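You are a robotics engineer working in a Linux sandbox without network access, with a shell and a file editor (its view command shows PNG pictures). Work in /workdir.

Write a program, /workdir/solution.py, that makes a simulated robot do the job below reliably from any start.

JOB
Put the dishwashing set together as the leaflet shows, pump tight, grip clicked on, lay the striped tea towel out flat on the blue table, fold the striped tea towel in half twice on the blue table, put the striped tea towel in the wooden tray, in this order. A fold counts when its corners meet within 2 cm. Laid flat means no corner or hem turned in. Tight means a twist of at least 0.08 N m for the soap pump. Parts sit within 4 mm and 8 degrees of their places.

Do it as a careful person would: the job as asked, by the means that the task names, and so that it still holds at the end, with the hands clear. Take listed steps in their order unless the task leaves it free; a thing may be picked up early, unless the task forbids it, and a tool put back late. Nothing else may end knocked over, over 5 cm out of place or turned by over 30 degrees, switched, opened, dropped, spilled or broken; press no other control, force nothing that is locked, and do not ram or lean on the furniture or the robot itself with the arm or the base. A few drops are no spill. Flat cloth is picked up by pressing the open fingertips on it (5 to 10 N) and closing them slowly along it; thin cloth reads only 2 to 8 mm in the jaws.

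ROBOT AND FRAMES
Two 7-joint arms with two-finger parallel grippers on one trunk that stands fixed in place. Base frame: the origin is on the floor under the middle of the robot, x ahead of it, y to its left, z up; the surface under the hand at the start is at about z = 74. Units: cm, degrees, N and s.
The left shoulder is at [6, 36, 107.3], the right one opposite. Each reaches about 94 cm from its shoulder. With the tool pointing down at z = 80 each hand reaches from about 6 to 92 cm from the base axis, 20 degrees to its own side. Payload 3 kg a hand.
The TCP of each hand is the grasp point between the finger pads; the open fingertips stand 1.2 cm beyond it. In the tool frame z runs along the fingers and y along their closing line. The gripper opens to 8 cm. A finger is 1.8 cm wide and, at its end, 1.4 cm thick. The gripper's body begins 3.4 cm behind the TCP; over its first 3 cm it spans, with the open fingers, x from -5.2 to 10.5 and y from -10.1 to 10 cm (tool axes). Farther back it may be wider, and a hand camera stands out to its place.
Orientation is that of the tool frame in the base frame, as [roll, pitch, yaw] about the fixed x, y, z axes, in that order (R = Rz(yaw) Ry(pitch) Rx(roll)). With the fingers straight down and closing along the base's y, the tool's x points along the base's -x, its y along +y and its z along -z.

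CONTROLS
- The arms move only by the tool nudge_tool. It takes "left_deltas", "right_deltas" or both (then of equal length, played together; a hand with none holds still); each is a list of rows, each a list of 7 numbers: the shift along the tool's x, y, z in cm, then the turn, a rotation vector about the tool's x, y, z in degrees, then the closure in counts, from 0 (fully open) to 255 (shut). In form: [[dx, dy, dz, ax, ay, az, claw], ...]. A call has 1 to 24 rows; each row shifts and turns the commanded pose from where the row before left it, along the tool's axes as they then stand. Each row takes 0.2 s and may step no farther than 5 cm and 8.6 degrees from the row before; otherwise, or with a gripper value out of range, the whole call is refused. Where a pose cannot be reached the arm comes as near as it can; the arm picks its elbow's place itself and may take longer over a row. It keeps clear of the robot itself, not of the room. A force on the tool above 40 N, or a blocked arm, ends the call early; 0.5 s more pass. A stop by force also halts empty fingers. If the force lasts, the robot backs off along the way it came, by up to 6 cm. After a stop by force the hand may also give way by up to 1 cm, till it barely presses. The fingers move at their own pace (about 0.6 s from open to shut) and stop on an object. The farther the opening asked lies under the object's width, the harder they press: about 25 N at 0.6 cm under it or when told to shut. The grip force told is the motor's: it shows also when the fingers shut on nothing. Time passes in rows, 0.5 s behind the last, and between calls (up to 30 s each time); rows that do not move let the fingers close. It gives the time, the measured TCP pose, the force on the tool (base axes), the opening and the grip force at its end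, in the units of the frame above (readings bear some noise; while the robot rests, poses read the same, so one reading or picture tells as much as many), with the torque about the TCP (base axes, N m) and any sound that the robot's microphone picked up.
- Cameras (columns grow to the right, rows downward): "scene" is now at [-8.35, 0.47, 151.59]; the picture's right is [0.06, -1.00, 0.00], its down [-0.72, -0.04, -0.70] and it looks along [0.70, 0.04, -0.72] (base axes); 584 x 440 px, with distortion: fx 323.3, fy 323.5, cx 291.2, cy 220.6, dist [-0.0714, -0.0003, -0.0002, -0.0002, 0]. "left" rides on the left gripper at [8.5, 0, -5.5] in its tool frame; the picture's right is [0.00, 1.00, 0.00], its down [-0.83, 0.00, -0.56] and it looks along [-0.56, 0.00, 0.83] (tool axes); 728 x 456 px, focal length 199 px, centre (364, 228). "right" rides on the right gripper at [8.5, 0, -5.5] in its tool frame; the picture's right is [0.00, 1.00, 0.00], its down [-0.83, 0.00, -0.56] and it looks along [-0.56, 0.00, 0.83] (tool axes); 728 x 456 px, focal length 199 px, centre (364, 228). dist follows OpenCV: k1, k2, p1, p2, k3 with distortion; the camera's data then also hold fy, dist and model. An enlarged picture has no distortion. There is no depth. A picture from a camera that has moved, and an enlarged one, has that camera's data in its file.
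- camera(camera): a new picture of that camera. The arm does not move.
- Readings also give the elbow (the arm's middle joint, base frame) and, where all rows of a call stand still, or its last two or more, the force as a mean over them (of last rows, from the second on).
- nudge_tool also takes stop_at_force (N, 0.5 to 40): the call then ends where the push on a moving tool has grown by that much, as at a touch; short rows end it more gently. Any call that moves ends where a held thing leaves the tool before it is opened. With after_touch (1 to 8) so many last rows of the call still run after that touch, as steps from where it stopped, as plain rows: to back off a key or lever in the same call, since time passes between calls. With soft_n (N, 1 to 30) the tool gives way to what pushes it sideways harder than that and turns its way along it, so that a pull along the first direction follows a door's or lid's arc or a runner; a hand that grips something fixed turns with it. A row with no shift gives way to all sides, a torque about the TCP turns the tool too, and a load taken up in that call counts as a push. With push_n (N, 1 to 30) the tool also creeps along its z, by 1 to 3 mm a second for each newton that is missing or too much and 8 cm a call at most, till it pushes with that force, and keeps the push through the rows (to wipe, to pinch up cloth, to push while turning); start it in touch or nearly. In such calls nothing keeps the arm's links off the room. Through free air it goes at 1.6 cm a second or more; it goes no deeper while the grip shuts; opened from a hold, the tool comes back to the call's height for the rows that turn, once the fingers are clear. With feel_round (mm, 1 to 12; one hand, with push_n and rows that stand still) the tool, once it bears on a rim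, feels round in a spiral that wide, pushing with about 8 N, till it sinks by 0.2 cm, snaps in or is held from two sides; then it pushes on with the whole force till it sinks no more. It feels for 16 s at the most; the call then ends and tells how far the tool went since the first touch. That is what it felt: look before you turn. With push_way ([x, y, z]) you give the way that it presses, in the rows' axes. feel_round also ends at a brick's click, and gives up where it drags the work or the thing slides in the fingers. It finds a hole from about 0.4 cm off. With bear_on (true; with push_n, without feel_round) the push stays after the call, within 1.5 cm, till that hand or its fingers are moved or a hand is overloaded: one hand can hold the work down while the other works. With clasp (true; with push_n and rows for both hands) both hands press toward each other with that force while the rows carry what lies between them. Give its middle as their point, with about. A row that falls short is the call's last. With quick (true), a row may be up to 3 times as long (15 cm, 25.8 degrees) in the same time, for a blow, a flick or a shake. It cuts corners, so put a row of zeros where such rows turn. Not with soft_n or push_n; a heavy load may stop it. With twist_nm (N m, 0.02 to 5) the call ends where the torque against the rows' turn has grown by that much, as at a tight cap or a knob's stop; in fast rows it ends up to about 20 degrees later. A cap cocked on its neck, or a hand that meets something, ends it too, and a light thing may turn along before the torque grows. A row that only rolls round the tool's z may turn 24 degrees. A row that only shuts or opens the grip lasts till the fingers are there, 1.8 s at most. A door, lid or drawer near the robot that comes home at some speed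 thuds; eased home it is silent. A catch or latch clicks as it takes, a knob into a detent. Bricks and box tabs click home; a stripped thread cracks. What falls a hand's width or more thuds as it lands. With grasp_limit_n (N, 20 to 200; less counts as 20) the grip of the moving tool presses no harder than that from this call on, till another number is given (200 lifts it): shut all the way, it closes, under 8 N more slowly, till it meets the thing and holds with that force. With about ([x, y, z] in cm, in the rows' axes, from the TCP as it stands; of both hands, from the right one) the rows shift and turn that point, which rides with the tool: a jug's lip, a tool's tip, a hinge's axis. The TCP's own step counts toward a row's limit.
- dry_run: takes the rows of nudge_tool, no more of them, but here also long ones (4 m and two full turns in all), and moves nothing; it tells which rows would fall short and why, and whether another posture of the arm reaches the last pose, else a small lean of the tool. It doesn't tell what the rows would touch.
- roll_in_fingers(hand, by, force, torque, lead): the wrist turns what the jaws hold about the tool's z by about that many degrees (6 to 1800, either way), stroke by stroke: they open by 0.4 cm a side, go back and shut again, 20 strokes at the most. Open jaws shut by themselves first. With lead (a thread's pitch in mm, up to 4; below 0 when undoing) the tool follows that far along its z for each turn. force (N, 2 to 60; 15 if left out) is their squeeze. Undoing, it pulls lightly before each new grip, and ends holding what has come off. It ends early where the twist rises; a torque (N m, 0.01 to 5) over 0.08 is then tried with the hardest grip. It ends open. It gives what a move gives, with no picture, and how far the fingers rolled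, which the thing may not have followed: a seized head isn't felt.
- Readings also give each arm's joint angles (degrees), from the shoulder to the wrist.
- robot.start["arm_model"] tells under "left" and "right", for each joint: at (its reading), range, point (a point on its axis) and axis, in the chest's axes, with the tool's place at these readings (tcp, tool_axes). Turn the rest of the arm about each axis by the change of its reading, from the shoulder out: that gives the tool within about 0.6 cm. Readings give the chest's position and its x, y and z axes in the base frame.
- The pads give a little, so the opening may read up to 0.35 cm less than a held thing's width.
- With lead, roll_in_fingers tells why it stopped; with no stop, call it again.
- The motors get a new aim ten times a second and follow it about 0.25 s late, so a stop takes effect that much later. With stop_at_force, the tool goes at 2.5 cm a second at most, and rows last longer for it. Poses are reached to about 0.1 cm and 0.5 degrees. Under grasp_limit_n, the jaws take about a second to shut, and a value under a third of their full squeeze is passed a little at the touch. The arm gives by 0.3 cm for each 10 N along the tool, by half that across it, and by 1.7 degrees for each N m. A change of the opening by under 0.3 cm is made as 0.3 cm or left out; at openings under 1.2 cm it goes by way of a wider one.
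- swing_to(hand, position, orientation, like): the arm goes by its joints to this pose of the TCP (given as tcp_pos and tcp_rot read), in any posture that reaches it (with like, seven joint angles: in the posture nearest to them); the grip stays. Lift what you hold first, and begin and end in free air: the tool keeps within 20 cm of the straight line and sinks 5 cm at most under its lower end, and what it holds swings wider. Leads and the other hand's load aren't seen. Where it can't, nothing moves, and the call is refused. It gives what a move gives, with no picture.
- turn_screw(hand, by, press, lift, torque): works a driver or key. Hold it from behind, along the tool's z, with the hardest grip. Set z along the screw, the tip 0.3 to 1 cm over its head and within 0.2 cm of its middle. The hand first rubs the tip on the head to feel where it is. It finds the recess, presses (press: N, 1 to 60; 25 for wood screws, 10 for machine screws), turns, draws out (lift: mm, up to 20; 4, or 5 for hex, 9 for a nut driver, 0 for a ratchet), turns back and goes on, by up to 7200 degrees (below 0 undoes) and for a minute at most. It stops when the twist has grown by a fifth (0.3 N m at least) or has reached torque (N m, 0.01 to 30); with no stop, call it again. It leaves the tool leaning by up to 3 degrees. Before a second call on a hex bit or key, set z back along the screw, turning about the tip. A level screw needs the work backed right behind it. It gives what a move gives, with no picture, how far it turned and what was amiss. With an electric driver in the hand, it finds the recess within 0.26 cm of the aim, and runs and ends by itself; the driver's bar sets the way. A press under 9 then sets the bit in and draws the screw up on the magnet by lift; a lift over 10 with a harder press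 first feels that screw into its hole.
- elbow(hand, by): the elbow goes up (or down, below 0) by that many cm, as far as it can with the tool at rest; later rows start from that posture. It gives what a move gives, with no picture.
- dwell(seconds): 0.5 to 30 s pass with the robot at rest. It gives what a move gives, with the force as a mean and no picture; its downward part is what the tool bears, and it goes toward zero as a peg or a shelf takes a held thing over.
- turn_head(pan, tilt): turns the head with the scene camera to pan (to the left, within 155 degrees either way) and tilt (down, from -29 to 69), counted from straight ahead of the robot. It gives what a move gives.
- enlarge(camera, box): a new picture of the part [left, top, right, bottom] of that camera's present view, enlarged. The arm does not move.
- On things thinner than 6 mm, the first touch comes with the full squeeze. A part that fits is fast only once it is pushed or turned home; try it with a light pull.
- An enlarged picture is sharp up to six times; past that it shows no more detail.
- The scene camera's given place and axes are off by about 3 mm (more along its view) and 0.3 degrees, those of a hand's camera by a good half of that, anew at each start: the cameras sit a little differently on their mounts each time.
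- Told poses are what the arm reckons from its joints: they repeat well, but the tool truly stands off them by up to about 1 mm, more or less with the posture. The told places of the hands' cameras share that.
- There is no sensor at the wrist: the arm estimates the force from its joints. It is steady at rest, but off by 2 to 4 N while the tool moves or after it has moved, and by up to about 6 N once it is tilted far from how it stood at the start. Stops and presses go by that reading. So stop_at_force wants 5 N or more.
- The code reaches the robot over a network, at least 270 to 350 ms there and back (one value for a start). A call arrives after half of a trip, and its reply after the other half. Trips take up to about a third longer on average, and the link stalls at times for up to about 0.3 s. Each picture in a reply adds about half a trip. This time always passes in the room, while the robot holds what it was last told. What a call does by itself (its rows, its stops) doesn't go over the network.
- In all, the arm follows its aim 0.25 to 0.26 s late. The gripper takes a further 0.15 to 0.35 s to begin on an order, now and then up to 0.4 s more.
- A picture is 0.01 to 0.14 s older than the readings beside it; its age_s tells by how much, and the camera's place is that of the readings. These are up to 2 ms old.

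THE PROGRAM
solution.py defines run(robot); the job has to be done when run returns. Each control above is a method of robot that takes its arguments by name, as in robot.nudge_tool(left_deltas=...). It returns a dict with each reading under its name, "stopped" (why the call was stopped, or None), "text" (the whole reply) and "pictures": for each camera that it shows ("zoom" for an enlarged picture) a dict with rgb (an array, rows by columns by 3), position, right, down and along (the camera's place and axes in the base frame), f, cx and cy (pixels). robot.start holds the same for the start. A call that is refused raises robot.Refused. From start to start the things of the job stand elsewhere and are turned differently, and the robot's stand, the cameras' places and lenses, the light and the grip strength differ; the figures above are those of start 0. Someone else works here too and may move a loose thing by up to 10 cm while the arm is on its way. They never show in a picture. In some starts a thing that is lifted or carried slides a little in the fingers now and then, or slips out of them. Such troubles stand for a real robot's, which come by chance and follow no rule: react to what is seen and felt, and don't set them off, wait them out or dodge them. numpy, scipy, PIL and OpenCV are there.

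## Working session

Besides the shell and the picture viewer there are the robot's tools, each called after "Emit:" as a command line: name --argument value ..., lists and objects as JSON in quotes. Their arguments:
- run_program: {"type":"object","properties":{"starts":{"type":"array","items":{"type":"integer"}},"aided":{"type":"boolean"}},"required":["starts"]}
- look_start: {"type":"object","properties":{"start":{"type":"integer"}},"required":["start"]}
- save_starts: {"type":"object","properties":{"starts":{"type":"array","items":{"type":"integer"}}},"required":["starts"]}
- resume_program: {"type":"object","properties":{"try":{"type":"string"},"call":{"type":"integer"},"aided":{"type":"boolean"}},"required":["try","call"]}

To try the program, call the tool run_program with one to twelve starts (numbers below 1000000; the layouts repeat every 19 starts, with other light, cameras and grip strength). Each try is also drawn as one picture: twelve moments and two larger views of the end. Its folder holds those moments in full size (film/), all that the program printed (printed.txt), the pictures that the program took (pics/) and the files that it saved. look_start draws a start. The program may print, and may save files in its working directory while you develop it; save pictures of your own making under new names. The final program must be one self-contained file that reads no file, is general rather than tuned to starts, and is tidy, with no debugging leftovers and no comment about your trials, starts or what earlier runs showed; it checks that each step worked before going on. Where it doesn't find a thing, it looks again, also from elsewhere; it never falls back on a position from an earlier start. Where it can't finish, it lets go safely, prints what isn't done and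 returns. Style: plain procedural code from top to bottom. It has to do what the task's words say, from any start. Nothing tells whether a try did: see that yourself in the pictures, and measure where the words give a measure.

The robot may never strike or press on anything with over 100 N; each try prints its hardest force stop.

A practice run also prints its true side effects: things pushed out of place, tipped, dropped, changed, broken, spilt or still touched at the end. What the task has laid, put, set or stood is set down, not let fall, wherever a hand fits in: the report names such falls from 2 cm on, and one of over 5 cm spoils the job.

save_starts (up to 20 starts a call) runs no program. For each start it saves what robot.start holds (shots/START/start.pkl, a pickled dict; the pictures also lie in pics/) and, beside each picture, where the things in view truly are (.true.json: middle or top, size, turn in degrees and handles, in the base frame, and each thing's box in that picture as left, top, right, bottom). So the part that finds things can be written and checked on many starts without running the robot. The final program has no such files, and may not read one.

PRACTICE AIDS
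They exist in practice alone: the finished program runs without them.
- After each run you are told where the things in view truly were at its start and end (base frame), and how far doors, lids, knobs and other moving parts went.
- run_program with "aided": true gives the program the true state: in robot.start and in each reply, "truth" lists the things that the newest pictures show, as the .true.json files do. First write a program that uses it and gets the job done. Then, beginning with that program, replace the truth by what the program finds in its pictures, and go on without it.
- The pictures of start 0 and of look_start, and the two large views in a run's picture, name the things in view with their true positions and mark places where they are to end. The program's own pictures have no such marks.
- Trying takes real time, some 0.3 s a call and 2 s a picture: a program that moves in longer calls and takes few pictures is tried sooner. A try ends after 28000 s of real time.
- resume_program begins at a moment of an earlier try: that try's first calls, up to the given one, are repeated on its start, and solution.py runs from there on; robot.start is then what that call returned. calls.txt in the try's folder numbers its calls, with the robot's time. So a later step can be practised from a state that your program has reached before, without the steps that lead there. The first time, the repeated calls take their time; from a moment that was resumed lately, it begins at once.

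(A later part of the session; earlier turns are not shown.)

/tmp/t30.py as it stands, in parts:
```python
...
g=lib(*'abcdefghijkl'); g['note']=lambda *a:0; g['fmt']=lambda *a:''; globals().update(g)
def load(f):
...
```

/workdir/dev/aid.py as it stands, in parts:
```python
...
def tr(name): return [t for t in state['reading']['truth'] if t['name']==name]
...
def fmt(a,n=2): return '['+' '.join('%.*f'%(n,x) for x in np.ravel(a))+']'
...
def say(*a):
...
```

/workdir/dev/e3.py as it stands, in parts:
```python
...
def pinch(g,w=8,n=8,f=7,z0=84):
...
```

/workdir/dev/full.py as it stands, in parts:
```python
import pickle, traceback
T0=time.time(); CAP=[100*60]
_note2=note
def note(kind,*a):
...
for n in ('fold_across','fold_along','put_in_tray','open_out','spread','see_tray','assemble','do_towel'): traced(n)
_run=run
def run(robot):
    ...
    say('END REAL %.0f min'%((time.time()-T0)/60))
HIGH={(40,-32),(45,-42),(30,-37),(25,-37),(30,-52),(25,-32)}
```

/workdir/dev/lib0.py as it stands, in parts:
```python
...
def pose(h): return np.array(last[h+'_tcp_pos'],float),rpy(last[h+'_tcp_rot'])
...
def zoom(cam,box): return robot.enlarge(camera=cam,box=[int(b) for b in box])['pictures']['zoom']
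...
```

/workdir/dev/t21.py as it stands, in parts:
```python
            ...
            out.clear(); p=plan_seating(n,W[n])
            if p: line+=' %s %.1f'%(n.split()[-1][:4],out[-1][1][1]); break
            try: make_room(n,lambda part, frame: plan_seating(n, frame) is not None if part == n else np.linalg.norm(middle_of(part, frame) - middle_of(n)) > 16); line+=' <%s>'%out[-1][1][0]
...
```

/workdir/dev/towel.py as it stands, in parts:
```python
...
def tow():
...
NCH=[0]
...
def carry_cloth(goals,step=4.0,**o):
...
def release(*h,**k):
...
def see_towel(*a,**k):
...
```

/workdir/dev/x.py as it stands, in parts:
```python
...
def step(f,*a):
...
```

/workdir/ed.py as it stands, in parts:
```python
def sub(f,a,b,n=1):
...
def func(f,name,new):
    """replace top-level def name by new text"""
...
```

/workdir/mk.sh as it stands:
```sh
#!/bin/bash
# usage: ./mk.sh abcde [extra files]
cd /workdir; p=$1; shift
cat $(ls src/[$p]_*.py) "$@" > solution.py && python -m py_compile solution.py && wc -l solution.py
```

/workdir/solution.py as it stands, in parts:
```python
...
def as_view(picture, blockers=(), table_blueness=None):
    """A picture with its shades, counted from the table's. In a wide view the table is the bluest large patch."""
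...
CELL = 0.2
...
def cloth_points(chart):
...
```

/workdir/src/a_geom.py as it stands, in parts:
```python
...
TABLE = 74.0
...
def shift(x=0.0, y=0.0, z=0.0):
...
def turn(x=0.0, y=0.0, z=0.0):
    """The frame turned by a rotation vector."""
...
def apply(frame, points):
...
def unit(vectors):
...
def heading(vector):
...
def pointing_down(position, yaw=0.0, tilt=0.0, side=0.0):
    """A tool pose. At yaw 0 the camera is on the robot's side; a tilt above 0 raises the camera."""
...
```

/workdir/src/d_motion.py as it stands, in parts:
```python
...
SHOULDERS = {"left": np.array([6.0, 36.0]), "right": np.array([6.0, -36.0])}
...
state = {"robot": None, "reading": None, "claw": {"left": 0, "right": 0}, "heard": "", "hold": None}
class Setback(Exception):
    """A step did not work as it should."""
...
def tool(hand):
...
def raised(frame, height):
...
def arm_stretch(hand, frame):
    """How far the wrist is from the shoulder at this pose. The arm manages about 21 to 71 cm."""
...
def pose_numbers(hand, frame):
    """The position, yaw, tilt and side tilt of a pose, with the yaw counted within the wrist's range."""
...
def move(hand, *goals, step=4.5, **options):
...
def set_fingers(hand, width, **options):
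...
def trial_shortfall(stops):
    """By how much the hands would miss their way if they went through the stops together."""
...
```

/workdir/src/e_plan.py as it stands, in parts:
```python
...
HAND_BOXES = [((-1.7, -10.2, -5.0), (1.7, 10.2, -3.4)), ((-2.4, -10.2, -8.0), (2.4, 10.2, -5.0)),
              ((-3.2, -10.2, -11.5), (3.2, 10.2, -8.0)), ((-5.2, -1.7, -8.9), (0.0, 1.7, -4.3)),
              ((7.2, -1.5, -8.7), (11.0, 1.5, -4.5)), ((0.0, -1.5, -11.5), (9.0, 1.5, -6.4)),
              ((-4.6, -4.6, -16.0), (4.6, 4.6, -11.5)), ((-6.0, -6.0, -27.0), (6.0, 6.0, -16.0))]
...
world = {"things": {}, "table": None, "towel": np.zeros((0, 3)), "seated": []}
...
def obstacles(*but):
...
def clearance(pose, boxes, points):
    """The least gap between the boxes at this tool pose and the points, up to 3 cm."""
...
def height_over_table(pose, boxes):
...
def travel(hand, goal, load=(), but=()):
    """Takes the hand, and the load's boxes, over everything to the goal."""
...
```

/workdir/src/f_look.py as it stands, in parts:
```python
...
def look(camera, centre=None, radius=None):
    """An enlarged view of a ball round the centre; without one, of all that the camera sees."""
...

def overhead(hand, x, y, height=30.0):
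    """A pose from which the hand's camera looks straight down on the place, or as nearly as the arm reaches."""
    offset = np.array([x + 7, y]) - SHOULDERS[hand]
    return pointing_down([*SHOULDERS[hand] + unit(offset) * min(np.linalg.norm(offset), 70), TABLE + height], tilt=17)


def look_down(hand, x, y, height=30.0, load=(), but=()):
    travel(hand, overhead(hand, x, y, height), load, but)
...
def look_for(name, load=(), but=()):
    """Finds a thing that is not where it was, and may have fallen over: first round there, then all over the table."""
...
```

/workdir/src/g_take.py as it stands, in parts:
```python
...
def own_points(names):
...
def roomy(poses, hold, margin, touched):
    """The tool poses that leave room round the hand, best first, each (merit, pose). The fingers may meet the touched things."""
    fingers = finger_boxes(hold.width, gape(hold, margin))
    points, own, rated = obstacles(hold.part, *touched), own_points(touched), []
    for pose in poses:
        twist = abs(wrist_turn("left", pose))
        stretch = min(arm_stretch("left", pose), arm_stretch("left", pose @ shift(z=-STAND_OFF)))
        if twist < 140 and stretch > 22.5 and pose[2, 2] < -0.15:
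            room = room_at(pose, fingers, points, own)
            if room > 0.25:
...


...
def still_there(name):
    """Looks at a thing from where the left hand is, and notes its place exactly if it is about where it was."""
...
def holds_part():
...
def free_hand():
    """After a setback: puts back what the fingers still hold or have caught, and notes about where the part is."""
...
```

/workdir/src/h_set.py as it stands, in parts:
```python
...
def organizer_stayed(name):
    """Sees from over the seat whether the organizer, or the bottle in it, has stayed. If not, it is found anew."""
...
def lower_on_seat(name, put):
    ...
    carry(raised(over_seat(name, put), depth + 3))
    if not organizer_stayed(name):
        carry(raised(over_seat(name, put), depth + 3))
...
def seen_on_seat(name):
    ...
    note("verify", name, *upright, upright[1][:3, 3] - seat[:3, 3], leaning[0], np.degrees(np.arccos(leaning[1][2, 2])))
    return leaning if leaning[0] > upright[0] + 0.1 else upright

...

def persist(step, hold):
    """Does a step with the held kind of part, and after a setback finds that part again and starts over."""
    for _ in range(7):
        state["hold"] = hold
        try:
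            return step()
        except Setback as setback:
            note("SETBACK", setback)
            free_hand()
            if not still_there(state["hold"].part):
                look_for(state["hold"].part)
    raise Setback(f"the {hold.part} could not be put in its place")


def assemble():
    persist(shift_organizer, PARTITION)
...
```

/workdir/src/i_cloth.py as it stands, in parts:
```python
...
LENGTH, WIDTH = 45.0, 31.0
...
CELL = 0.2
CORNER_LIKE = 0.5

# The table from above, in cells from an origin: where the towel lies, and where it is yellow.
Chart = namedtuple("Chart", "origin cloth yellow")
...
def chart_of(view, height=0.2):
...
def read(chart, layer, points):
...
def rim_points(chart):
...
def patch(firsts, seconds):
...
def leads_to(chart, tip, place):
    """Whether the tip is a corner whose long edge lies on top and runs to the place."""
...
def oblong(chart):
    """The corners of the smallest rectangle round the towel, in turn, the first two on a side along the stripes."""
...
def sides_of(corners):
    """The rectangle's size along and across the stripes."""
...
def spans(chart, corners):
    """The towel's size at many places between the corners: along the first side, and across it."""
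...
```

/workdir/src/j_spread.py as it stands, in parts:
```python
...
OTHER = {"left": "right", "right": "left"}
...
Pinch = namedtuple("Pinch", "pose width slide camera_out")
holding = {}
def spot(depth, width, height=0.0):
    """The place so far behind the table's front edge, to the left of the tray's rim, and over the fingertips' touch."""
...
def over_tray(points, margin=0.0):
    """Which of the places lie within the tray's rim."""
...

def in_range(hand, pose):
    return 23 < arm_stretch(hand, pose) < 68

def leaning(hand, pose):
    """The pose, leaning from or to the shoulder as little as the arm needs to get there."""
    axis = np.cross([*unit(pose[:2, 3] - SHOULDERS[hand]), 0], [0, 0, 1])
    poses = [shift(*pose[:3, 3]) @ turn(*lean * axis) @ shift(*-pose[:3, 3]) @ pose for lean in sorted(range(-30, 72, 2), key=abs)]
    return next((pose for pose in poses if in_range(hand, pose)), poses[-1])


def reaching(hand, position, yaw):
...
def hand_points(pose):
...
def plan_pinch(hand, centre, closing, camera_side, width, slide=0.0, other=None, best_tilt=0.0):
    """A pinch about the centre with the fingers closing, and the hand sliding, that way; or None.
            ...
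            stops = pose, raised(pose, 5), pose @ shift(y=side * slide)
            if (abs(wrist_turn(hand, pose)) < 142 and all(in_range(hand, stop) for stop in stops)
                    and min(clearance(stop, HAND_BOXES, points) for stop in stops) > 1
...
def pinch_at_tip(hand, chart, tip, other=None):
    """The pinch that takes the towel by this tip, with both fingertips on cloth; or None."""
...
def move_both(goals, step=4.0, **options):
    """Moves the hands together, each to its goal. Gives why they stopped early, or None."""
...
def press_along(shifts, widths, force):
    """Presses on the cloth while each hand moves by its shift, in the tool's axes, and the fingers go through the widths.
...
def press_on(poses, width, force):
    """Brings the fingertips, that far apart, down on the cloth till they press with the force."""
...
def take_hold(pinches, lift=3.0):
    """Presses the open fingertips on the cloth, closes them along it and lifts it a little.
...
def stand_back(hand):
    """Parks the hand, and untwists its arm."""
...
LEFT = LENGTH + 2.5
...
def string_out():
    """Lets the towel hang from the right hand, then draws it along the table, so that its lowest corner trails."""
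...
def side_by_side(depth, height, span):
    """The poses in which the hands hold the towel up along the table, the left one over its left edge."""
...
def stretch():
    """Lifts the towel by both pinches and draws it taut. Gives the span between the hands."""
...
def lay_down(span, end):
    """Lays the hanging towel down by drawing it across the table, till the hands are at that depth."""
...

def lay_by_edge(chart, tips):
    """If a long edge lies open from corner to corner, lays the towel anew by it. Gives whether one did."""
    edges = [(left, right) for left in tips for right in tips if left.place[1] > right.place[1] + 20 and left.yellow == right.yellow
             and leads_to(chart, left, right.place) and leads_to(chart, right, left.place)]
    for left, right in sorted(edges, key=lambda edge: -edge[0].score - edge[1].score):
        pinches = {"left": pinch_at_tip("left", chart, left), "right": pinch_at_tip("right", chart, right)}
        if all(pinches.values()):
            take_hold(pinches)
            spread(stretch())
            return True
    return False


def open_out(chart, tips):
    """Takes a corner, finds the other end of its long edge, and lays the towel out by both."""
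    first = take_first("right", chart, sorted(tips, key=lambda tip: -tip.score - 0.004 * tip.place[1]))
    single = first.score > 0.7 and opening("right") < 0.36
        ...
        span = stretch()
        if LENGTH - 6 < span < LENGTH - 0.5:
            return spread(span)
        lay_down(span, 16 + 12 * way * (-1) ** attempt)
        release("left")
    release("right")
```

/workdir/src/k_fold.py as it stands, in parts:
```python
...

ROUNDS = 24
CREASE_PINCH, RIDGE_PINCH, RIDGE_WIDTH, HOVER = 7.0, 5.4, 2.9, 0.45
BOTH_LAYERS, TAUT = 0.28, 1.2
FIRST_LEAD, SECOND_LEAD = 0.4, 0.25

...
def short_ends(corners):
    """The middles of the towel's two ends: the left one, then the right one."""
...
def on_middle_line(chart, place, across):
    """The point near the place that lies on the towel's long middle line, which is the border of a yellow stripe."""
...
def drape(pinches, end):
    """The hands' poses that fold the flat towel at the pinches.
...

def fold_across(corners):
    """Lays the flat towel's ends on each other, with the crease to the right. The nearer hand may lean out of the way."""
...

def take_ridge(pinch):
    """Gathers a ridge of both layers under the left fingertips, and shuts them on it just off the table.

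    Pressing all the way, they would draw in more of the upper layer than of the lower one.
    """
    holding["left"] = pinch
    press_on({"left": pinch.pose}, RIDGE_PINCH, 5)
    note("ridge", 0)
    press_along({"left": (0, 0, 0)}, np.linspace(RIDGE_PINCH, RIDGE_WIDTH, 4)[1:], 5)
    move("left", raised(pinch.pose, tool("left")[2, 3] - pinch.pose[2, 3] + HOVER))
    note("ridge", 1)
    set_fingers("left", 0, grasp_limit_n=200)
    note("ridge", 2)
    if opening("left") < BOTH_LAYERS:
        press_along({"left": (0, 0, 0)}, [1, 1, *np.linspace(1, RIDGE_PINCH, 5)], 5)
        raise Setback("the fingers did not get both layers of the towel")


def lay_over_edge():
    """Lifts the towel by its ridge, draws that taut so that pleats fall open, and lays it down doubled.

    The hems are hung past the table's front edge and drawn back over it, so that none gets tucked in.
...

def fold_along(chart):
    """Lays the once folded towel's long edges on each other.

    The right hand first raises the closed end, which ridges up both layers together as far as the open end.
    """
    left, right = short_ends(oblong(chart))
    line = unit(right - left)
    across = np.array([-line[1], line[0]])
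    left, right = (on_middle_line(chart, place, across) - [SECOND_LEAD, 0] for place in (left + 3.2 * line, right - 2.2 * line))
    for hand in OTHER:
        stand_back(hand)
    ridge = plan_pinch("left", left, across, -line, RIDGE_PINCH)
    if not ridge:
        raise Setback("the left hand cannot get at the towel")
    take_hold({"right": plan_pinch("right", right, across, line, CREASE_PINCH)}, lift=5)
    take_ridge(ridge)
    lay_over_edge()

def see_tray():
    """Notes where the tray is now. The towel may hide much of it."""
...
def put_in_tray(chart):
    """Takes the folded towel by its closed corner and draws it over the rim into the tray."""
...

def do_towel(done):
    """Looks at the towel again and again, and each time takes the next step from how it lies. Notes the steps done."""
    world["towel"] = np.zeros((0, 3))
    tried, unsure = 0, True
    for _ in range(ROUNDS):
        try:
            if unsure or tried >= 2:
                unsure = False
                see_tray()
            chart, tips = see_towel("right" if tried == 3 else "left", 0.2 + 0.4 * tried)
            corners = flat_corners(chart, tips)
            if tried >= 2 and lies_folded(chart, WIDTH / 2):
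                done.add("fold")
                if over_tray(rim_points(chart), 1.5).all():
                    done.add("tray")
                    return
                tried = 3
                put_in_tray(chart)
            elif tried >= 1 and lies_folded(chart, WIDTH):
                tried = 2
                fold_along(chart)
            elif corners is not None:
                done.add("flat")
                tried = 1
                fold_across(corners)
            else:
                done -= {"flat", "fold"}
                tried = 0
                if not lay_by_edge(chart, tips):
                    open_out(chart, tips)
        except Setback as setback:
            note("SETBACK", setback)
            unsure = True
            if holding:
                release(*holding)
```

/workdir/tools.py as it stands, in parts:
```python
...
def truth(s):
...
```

```bash
cd /workdir && python - <<'P'
from ed import *
func('i','flat_corners','''
def edge_line(rim, corner, onward):
    """A point on the towel's edge some way from the corner, and the edge's way there."""
    along = (rim - corner) @ onward
    points = rim[(along > 3.5) & (along < 13) & (np.linalg.norm(rim - corner - np.outer(along, onward), axis=1) < 4)]
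    return (points.mean(0), np.linalg.svd(points - points.mean(0))[2][0]) if len(points) > 9 else (corner, onward)


def flat_corners(chart):
    """The towel's corners, in the order of oblong, if it lies flat with no corner or hem turned in; else None."""
    rim, rough, corners = rim_points(chart), oblong(chart), []
    for k, corner in enumerate(rough):
        (first, way), (second, other_way) = (edge_line(rim, corner, unit(rough[k - back] - corner)) for back in (1, 3))
        corners.append(first + way * np.linalg.lstsq(np.c_[way, other_way], second - first, rcond=None)[0][0])
    missing = cKDTree(rim).query(corners)[0]
    lengths, widths = spans(chart, rough)
    note("flat", fmt(missing, 1), "%.1f %.1f" % (lengths.min(), widths.min()))
    return np.array(corners) if missing.max() < 1.1 and lengths.min() > LENGTH - 1 and widths.min() > WIDTH - 0.4 else None
''')
P
cat > /tmp/t31.py <<'P'
exec(open('/tmp/t30.py').read().split("if __name__")[0])
g['fmt']=lambda a,n=1:np.round(a,n).tolist(); out=[]; g['note']=lambda *a:out.append(a)
for f in sorted(glob.glob('/workdir/runs/%s_start*/chart*.pkl'%sys.argv[1])):
    ch,t,_=load(f); out.clear(); c=flat_corners(ch)
    if not t or (t[0]['lies_open']<0.9 and c is None) or ('47' in f and int(f[-6:-4])>10): continue
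    C=np.array(t[0]['own_corners']); o=oblong(ch)
    print(f[-19:-4],t[0]['lies_open'],out[0][1:],c is not None,'z',[C[np.linalg.norm(C[:,:2]-p,axis=1).argmin(),2] for p in o], '' if c is None else np.round([np.linalg.norm(C[:,:2]-p,axis=1).min() for p in c],1))
world['table']=(45,105),(-55,65); world['tray rim']=-21
pin={'left':Pinch(pointing_down([77.4,3.5,75.3],-181.1,12),6,0,1),'right':Pinch(pointing_down([48.9,4.1,75.3],178.9),6,0,1)}
for G in drape(pin,spot(19.5,11)[:2]): print([ (np.round(pose_numbers(h,p)).tolist(),round(height_over_table(p,HAND_BOXES),1)) for h,p in G.items()],clearance(G['left'],HAND_BOXES,hand_points(G['right'])))
P
python /tmp/t31.py 066 | sed 's/np.float64//g; s/[()]//g'
```

```text
start38/chart07 1.0 [0.1, 0.1, 0.6, 0.4], '44.7 31.8' True z [75.5, 74.3, 74.1, 74.2] [0.9 0.1 0.5 0.4]
start38/chart08 1.0 [0.1, 0.1, 0.5, 0.4], '44.8 31.8' True z [75.3, 74.3, 74.1, 74.1] [0.9 0.1 0.4 0.3]
start38/chart09 1.0 [0.1, 0.0, 0.3, 0.5], '44.8 31.8' True z [75.3, 74.3, 74.1, 74.1] [0.8 0.3 0.4 0.4]
start38/chart10 1.0 [0.2, 0.0, 0.5, 0.5], '45.4 31.8' True z [75.4, 74.3, 74.1, 74.1] [0.8 0.2 0.4 0.5]
start41/chart05 1.0 [0.6, 0.1, 0.2, 0.1], '45.2 31.8' True z [74.2, 74.1, 74.5, 74.5] [0.8 0.1 0.3 0.2]
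start41/chart17 1.0 [0.0, 0.2, 0.5, 0.1], '45.1 31.7' True z [75.3, 74.1, 74.3, 74.8] [0.4 0.2 0.7 0.5]
start47/chart09 1.0 [2.4, 0.6, 0.6, 0.3], '35.0 26.4' False z [75.2, 74.3, 74.1, 74.6] 
start47/chart10 1.0 [3.0, 0.4, 0.3, 0.5], '35.0 26.2' False z [75.2, 74.3, 74.2, 74.2] 
start50/chart04 0.94 [0.3, 0.6, 0.2, 0.2], '44.8 29.6' False z [74.6, 74.1, 74.1, 74.1] 
start50/chart05 0.94 [0.1, 0.1, 0.3, 0.3], '44.7 29.8' False z [74.1, 74.1, 74.2, 74.2] 
start50/chart06 0.94 [0.1, 0.2, 0.3, 0.3], '45.1 30.0' False z [74.1, 74.1, 74.9, 74.2] 
start50/chart07 0.91 [0.2, 0.1, 0.1, 0.4], '43.9 25.4' False z [74.1, 74.1, 75.2, 74.1] 
start51/chart03 1.0 [0.4, 0.6, 0.4, 0.5], '45.0 31.6' True z [74.1, 74.1, 74.1, 74.1] [0.3 0.7 0.7 0.5]
[[77.0, 4.0, 98.0, -181.0, 12.0, -0.0], 26.8, [49.0, 4.0, 98.0, 179.0, 0.0, -0.0], 27.2] 3.0
[[79.0, 18.0, 98.0, -180.0, 12.0, -0.0], 26.8, [50.0, 18.0, 98.0, 180.0, -0.0, -0.0], 27.2] 3.0
[[79.0, 8.0, 92.0, -180.0, 12.0, -0.0], 21.3, [50.0, 8.0, 92.0, 180.0, -0.0, -0.0], 21.7] 3.0
[[79.0, -7.0, 78.0, -175.0, 32.0, -14.0], 3.6, [50.0, -7.0, 78.0, 180.0, -0.0, -0.0], 7.2] 2.782955630375199
[[79.0, -10.0, 76.0, -132.0, 58.0, -71.0], -4.2, [50.0, -10.0, 76.0, 180.0, -0.0, -0.0], 5.7] -0.43367499099717577
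```

```bash
cd /workdir && python - <<'P'
from ed import *
# ---- assembly
sub('h','return leaning if leaning[0] > upright[0] + 0.1 else upright','return leaning if leaning[0] > upright[0] + 0.1 and leaning[1][2, 2] < 0.975 and name != "cake" else upright')
sub('h','''    if not organizer_stayed(name):''','''    seat_in_view = put[2, 2] < -0.5
    if seat_in_view and not organizer_stayed(name):''')
func('h','persist','''
def persist(step, hold):
    """Does a step with the held kind of part, and after a setback finds that part again and starts over."""
    for attempt in range(8):
        try:
            if attempt:
                free_hand()
                if not still_there(state["hold"].part):
                    look_for(state["hold"].part)
            state["hold"] = hold
            return step()
        except Setback as setback:
            note("SETBACK", setback)
    raise Setback(f"the {hold.part} could not be put in its place")
''')
sub('g','''        if twist < 140 and stretch > 22.5 and pose[2, 2] < -0.15:''','''        wrist_over_table = (apply(pose, [0, 0, -21])[:2] < [back - 8, left + 6]).all()
        if twist < 140 and stretch > 22.5 and pose[2, 2] < -0.15 and wrist_over_table:''')
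sub('g','''    points, own, rated = obstacles(hold.part, *touched), own_points(touched), []
''','''    points, own, rated = obstacles(hold.part, *touched), own_points(touched), []
    (_, back), (_, left) = world["table"]
''')
func('g','carry','''
def way_out(name):
    """The shift that frees the held part for lifting. A lying pump's tube may reach into the stand."""
    frame, stand = tool("left") @ state["held"], own_points(["stand"])
    if name != "pump" or frame[2, 2] > 0.5:
        return np.eye(4)
    roof, way = cKDTree(stand[stand[:, 2] > TABLE + 4, :2]), unit(frame[:2, 2])
    tube = apply(frame, [[0, 0, -z] for z in range(8)])[:, :2]
    return shift(*way * max(range(7), key=lambda back: min(roof.query(tube + back * way)[0].min(), 1.5)))


def carry(goal):
    """Lifts the held part and takes it over everything to the tool pose."""
    name, up = state["hold"].part, raised(tool("left"), 1.5)
    if move("left", up, way_out(name) @ up, step=0.75) or not holds_part():
        raise Setback(f"the {name} slipped in the fingers")
    travel("left", goal, load(), [name])
    if not holds_part():
        raise Setback(f"the {name} slipped in the fingers")
''')
func('f_look','park','')
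func('f_look','overhead','''
def overhead(hand, x, y, height=30.0):
    """A pose from which the hand's camera looks straight down on the place, or as nearly as the arm reaches."""
    offset = np.array([x + 7, y]) - SHOULDERS[hand]
    reached = unit(offset) * min(np.linalg.norm(offset), 70)
    return pointing_down([*SHOULDERS[hand] + reached, TABLE + height], tilt=17 - heading([height + 8, (offset - reached)[0]]))
''')
# ---- towel
func('j','leaning','''
def leaning(hand, pose):
    """The pose, leaning from or to the shoulder as little as the arm needs to get there, and as the table allows."""
    axis = np.cross([*unit(pose[:2, 3] - SHOULDERS[hand]), 0], [0, 0, 1])
    poses = [shift(*pose[:3, 3]) @ turn(*lean * axis) @ shift(*-pose[:3, 3]) @ pose for lean in sorted(range(-30, 72, 2), key=abs)]
    return min(poses, key=lambda pose: out_of_range(hand, pose) + 10 * max(1.5 - height_over_table(pose, HAND_BOXES), 0))
''')
func('j','in_range','''
def out_of_range(hand, pose):
    """By how much the pose is too near or too far for the arm."""
    return max(23 - arm_stretch(hand, pose), arm_stretch(hand, pose) - 68, 0)
''')
sub('j','all(in_range(hand, stop) for stop in stops)','not any(out_of_range(hand, stop) for stop in stops)')
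func('j','spread','''
def covers_table():
    """Whether the held towel lies open behind the hands. Bunched up, it would slide off the table's edge."""
    chart = chart_of(look("scene", spot(17, LEFT - LENGTH / 2), 28))
    share = read(chart, chart.cloth, spot(0, LEFT)[:2] + patch(np.arange(11, 25), np.arange(7 - LENGTH, -7))).mean()
    note("covers", "%.2f" % share)
    return share > 0.85


def spread(span):
    """Lays the towel out flat if it is held by a long edge, and gives whether it was. If not, it is still held.

    The held hem would end up tucked under. So it is let go past the table's front edge, where it falls open,
    and the towel is then drawn back under the fingertips.
    """
    lay_down(span, 4)
    if not covers_table():
        return False
    carry_cloth(side_by_side(-0.5, 3.3, span), step=1.5)
    release("left", "right")
    ends = {hand: plan_pinch(hand, spot(30, LEFT - width)[:2], np.array([0, 1]), np.array([-1, 0]), 6)
            for hand, width in (("left", 7), ("right", LENGTH - 7))}
    if not all(ends.values()):
        raise Setback("the hands have no room to draw the towel back")
    press_on({hand: shift(x=-12) @ end.pose for hand, end in ends.items()}, 6, 6)
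    press_along({hand: 12 * end.pose[0, :3] for hand, end in ends.items()}, [6] * 15, 6)
    move_both({hand: raised(tool(hand), 8) for hand in ends}, step=2.0)
    return True
''')
func('j','lay_by_edge','''
def lay_by_edge(chart, tips):
    """If a long edge lies open from corner to corner, lays the towel anew by it, the far one first. Gives whether one did."""
    edges = [(left, right) for left in tips for right in tips if left.place[1] > right.place[1] + 20 and left.yellow == right.yellow
             and leads_to(chart, left, right.place) and leads_to(chart, right, left.place)]
    for left, right in sorted(edges, key=lambda edge: -edge[0].place[0] - edge[1].place[0]):
        pinches = {"left": pinch_at_tip("left", chart, left), "right": pinch_at_tip("right", chart, right)}
        if all(pinches.values()):
            take_hold(pinches)
            if not spread(stretch()):
                release("left")
                string_out()
                release("right")
            return True
    return False
''')
sub('j','''        if LENGTH - 6 < span < LENGTH - 0.5:
            return spread(span)
        lay_down(span, 16 + 12 * way * (-1) ** attempt)
''','''        if not LENGTH - 4 < span < LENGTH - 0.5:
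            lay_down(span, 16 + 12 * way * (-1) ** attempt)
        elif spread(span):
            return
''')
func('i','lies_folded','''
def lies_folded(chart, width, play):
    """Whether the towel is half as long as when flat and that wide, give or take the play, as it is when its layers lie even."""
    corners = oblong(chart)
    size = np.array([LENGTH / 2, width]) + OUTLINE
    lengths, widths = spans(chart, corners)
    note("folded", fmt(sides_of(corners), 1), fmt(lengths, 1), fmt(widths, 1))
    misfits = np.sort([lengths, widths])[:, 1:-1] - size[:, None]
    return np.abs(misfits).max() < play and (sides_of(corners) - size).max() < play + 0.8
''')
sub('i','CORNER_LIKE = 0.5\n','CORNER_LIKE = 0.5\nOUTLINE = (0.45, 0.8)\n')
sub('k','ROUNDS = 24\n','TIME_LIMIT, LAST_ATTEMPT, SETBACKS = 4000, 500, 14\n')
sub('k','FIRST_LEAD, SECOND_LEAD = 0.4, 0.25','FIRST_LEAD, SECOND_LEAD = 0.55, 0.25')
func('k','fold_across','''
def awkwardness(stops):
    """How far the hands have to lean at the stops, and how far they are out of the arms' range."""
    return sum(max(1 + goals[hand][2, 2] + out_of_range(hand, goals[hand]) for goals in stops) for hand in OTHER)


def fold_across(corners):
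    """Lays the flat towel's ends on each other, with the crease to the right. The nearer hand may lean out of the way."""
    near, far = sorted(corners.reshape(2, 2, 2).mean(1) + [0, FIRST_LEAD], key=lambda edge: edge[0])
    line = unit(far - near)
    across = np.array([-line[1], line[0]])
    for hand in OTHER:
        stand_back(hand)
    rated = []
    for far_hand, near_hand in OTHER.items():
        for tilt in (0, 12, 24, 36):
            pinches = {far_hand: plan_pinch(far_hand, far - 1.4 * line, across, line, 6),
                       near_hand: plan_pinch(near_hand, near + 1.5 * line, across, line, 6, best_tilt=tilt)}
            for width in (11, 16, 21, 26) if all(pinches.values()) else ():
                stops = drape(pinches, spot(WIDTH / 2 + 4, width)[:2])
                trial = [stops[0], {hand: pinch.pose for hand, pinch in pinches.items()}, *stops]
                closer = [{**goals, near_hand: shift(*2.5 * line) @ goals[near_hand]} for goals in trial]
                rated.append((awkwardness(stops) + trial_shortfall(closer) / 4, pinches, stops))
    if not rated:
        raise Setback("the hands cannot get at the towel")
    cost, pinches, stops = min(rated, key=lambda option: option[0])
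    note("fold plan", "%.2f" % cost, list(pinches), fmt(stops[-1]["left"][:2, 3], 0), fmt([option[0] for option in rated], 1))
    take_hold(pinches)
    for goals in stops:
        carry_cloth(goals, step=2.0)
    release(*pinches, wipe=(0, -4.5))
''')
func('k','take_ridge','''
def take_ridge(pinch):
    """Gathers a ridge under the left fingertips, and shuts them on it just off the table. Gives whether they have both layers.

    Pressing all the way, they would draw in more of the upper layer than of the lower one.
    """
    if not pinch:
        raise Setback("the left hand cannot get at the towel")
    holding["left"] = pinch
    press_on({"left": pinch.pose}, RIDGE_PINCH, 5)
    note("ridge", 0)
    press_along({"left": (0, 0, 0)}, np.linspace(RIDGE_PINCH, RIDGE_WIDTH, 4)[1:], 5)
    move("left", raised(pinch.pose, tool("left")[2, 3] - pinch.pose[2, 3] + HOVER))
    note("ridge", 1)
    caught = set_fingers("left", 0, grasp_limit_n=200) > BOTH_LAYERS
    note("ridge", 2)
    if not caught:
        press_along({"left": (0, 0, 0)}, [1, 1, *np.linspace(1, RIDGE_PINCH - 1, 4)], 5)
        move("left", raised(tool("left"), 5))
    return caught
''')
func('k','fold_along','''
def fold_along(chart):
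    """Lays the once folded towel's long edges on each other.

    The right hand first raises the closed end, which ridges up both layers together as far as the open end.
    """
    left, right = short_ends(oblong(chart))
    line = unit(right - left)
    across = np.array([-line[1], line[0]])
    left, right = (on_middle_line(chart, place, across) - [SECOND_LEAD, 0] for place in (left + 3.2 * line, right - 2.2 * line))
    for hand in OTHER:
        stand_back(hand)
    take_hold({"right": plan_pinch("right", right, across, line, CREASE_PINCH)}, lift=5)
    if not any(take_ridge(plan_pinch("left", left + farther * line, across, -line, RIDGE_PINCH)) for farther in (0, 3.2)):
        raise Setback("the fingers did not get both layers of the towel")
    lay_over_edge()
''')
func('k','do_towel','''
def do_towel(done):
    """Looks at the towel again and again, and each time takes the next step from how it lies. Notes the steps done."""
    world["towel"] = np.zeros((0, 3))
    tried, setbacks, unsure = 0, 0, True
    while state["reading"]["t"] < TIME_LIMIT + 200 * tried and setbacks < SETBACKS:
        try:
            if unsure or tried >= 2:
                unsure = False
                see_tray()
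            chart, tips = see_towel("right" if tried == 3 else "left", 0.2 + 0.4 * tried)
            corners = flat_corners(chart)
            play = 3.0 if tried == 3 else 1.8 if state["reading"]["t"] > TIME_LIMIT - LAST_ATTEMPT else 1.0
            if tried >= 2 and lies_folded(chart, WIDTH / 2, play):
                done.add("fold")
                if over_tray(rim_points(chart), 1.5).all():
                    done.add("tray")
                    return
                tried = 3
                put_in_tray(chart)
            elif tried >= 1 and lies_folded(chart, WIDTH, play):
                tried = 2
                fold_along(chart)
            elif corners is not None:
                done.add("flat")
                tried = 1
                fold_across(corners)
            else:
                done -= {"flat", "fold"}
                tried = 0
                if not lay_by_edge(chart, tips):
                    open_out(chart, tips)
        except Setback as setback:
            note("SETBACK", setback)
            setbacks, unsure = setbacks + 1, True
            if holding:
                release(*holding)
''')
P
sed -i "s/^g\['within_reach'\].*/g['trial_shortfall']=lambda stops: max(0,max(g['arm_stretch']('left',s['left']) for s in stops)-71)/" /tmp/lay.py
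sed -i "s/if p: line+=' %s %.1f'%(n.split()\[-1\]\[:4\],out\[-1\]\[1\]\[1\]); break/if p: line+=' %s %.1f'%(n.split()[-1][:4],out[-1][1][1])+(str(np.round(pose_numbers('left',p[1])).astype(int).tolist()) if n=='pump' else ''); break/" /tmp/t21.py
(timeout 400 python /tmp/t21.py 14 4 0 1 2 3 5 6 7 8 > /tmp/a.txt 2>&1 &  timeout 400 python /tmp/t21.py 9 10 11 12 13 15 16 17 18 > /tmp/b.txt 2>&1; wait); sed -E 's/ (inse|pad|bott|cup|cake|head|grip) [0-9.]+//g' /tmp/a.txt /tmp/b.txt | cut -c1-150
```

```text
14: pump organizer | <insert> pump 2.6[49, 57, 85, -30, -55, 0] 17
4: pink pad bottle organizer | pump 2.6[49, 63, 85, -12, -62, 0] 22
0: organizer | pump 2.5[69, 58, 85, -26, -70, 0] 9
1: pink pad organizer | <pump> pump 2.8[46, 48, 85, -50, -55, 0] 23
2: organizer | pump 2.5[67, 48, 85, -30, -62, 0] 9
3: pump organizer | pump 2.2[71, 32, 85, 40, -78, 0] 15
5: organizer | pump 3.1[65, 53, 86, -26, 0, 0] 8
6: organizer | pump 2.5[65, 48, 85, -33, -78, 0] 8
7: pink pad organizer | pump 2.3[61, 58, 85, -19, -78, 0] 14
8: cup organizer | pump 2.3[52, 53, 85, -82, 78, 0] 15
9: blue pad organizer | <pump> pump 2.0[47, 12, 85, -80, 78, 0] 17
10: pump organizer | pump 2.3[64, 53, 85, -27, -70, 0] 16
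11: organizer | <pump> pump 2.5[65, 53, 85, -26, -62, 0] 10
12: organizer | <pink pad> pump 1.7[70, 36, 85, -46, -70, 0] 9
13:  | <insert> pump 2.3[75, 56, 85, -29, -78, 0] 3
15: pump organizer | pump 1.5[67, 53, 85, -26, -70, 0] 15
16: bottle organizer | <pump> pump 2.7[62, 42, 85, -41, -55, 0] 18
17: organizer | <pump> pump 2.3[59, 53, 85, -98, 78, 0] 9
18: pink pad organizer | <insert> <pump> pump 2.5[68, 48, 85, -32, -78, 0] 16
```

```bash
cd /workdir && cat > /tmp/t32.py <<'P'
exec(open('/tmp/t30.py').read().split("if __name__")[0])
for d in sorted(glob.glob('/workdir/runs/066_start*')):
    f=sorted(glob.glob(d+'/pics/*zoom.png'))[0]; v=as_view(tools.load(f)); s=int(d.split('start')[1])%19
    T=tools.truth(s); t=[t for t in T if t['name']=='blue table'][0]['top']; world['table']=(t[0]-30,t[0]+30),(t[1]-60,t[1]+60)
    t=[t for t in T if 'tray' in t['name']][0]; world['things'].clear(); world['things']['tray']=shift(*(t.get('centre') or t['top'])[:2],74)
    ch=chart_of(v); print(s,'%.2f %.2f'%(ch.cloth.sum()*CELL**2/1395,ch.yellow.sum()/ch.cloth.sum()),end=' | ')
print()
g['stand_back']=lambda h:0; g['trial_shortfall']=lambda s:0; g['take_hold']=lambda p:0; g['carry_cloth']=lambda *a,**k:0; g['release']=lambda *a,**k:0
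g['fmt']=lambda a,n=1:np.round(a,n).tolist(); g['note']=lambda *a:print(*a[1:4],end=' ')
for f,ty in ((45,-32),(45,-42),(40,-62),(25,-32),(30,-52),(40,-27),(35,-47)):
    world['table']=(f,f+60),(ty-23,ty+97); world['tray rim']=ty+11; world['things']={'tray':shift(f+20,ty,74)}
    t0=time.time(); fold_across(np.array([spot(d,w)[:2] for d,w in((4,2.5),(4,47.5),(35,47.5),(35,2.5))])); print(f,ty,'%.1fs'%(time.time()-t0))
P
python /tmp/t32.py
python - <<'P'
s=open('/workdir/dev/full.py').read()
s=s.replace("CAP=[100*60]","CAP=[72*60]")
s=s.replace("_run=run","""NSC=[0]
def scene_shot(tag,centre):
    v=look('scene',centre,21 if tag!='fold_across' else 30)
    pickle.dump(dict(view={k:v[k] for k in('position','right','down','along','f','cx','cy','rgb','table_blueness')},tag=tag,truth=tr('striped tea towel'),chart=NCH[0]-1,table=world['table'],tray=world['things']['tray']),open('scene%02d.pkl'%NSC[0],'wb')); NSC[0]+=1
def with_shot(name):
    f=globals()[name]
    def g(a):
        for h in OTHER: stand_back(h)
        scene_shot(name,np.r_[(a if name=='fold_across' else cloth_points(a)).mean(0),74]); return f(a)
    globals()[name]=g
for n in ('fold_across','fold_along','put_in_tray'): with_shot(n)
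_covers=covers_table
def covers_table():
    r=_covers(); say('  cover',r,tow()); return r
_run=run""")
s=s.replace("HIGH={(40,-32),(45,-42),(30,-37),(25,-37),(30,-52),(25,-32)}","HIGH={(35,-37),(25,-37),(40,-27),(30,-37)}")
open('/workdir/dev/full.py','w').write(s)
P
./mk.sh a-l dev/aid.py dev/towel.py dev/full.py; python -m pyflakes solution.py 2>/dev/null | grep -v redefinition | head; grep -n "in_range\|park(\|ROUNDS" src/*.py
```

```text
0 0.14 0.12 | 2 0.23 0.17 | 3 0.22 0.09 | 4 0.18 0.16 | 5 0.18 0.05 | 7 0.17 0.13 | 8 0.20 0.15 | 9 0.15 0.09 | 12 0.24 0.12 | 13 0.23 0.23 | 14 0.20 0.14 | 16 0.18 0.12 | 
0.05 ['left', 'right'] [78.0, 0.0] 45 -32 1.0s
0.11 ['right', 'left'] [51.0, -20.0] 45 -42 1.0s
0.00 ['right', 'left'] [45.0, -30.0] 40 -62 0.5s
0.00 ['left', 'right'] [59.0, -10.0] 25 -32 1.0s
0.00 ['right', 'left'] [35.0, -30.0] 30 -52 1.0s
0.00 ['left', 'right'] [74.0, 0.0] 40 -27 1.0s
0.00 ['right', 'left'] [40.0, -25.0] 35 -47 1.0s
2350 solution.py
```

```bash
cd /workdir && python - <<'P'
s=open('/workdir/dev/full.py').read()
s=s.replace("74]); return f(a)","""74])
        if name=='put_in_tray':
            c=oblong(a); c=c[np.argmin(c[:,0]-c[:,1])]
            try:
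                p=leaning('left',pointing_down([c[0]+1,c[1]-1,78.6],-45,-20)); travel('left',p); v=look('left',np.r_[c+[.7,-.7],74.4],4.5)
                pickle.dump(dict(view={k:v[k] for k in('position','right','down','along','f','cx','cy','rgb','table_blueness')},truth=tr('striped tea towel')),open('close%02d.pkl'%NSC[0],'wb'))
                move('left',raised(tool('left'),10))
            except Setback as e: say('close',e)
        return f(a)""")
open('/workdir/dev/full.py','w').write(s)
P
./mk.sh a-l dev/aid.py dev/towel.py dev/full.py
```

```text
2358 solution.py
```

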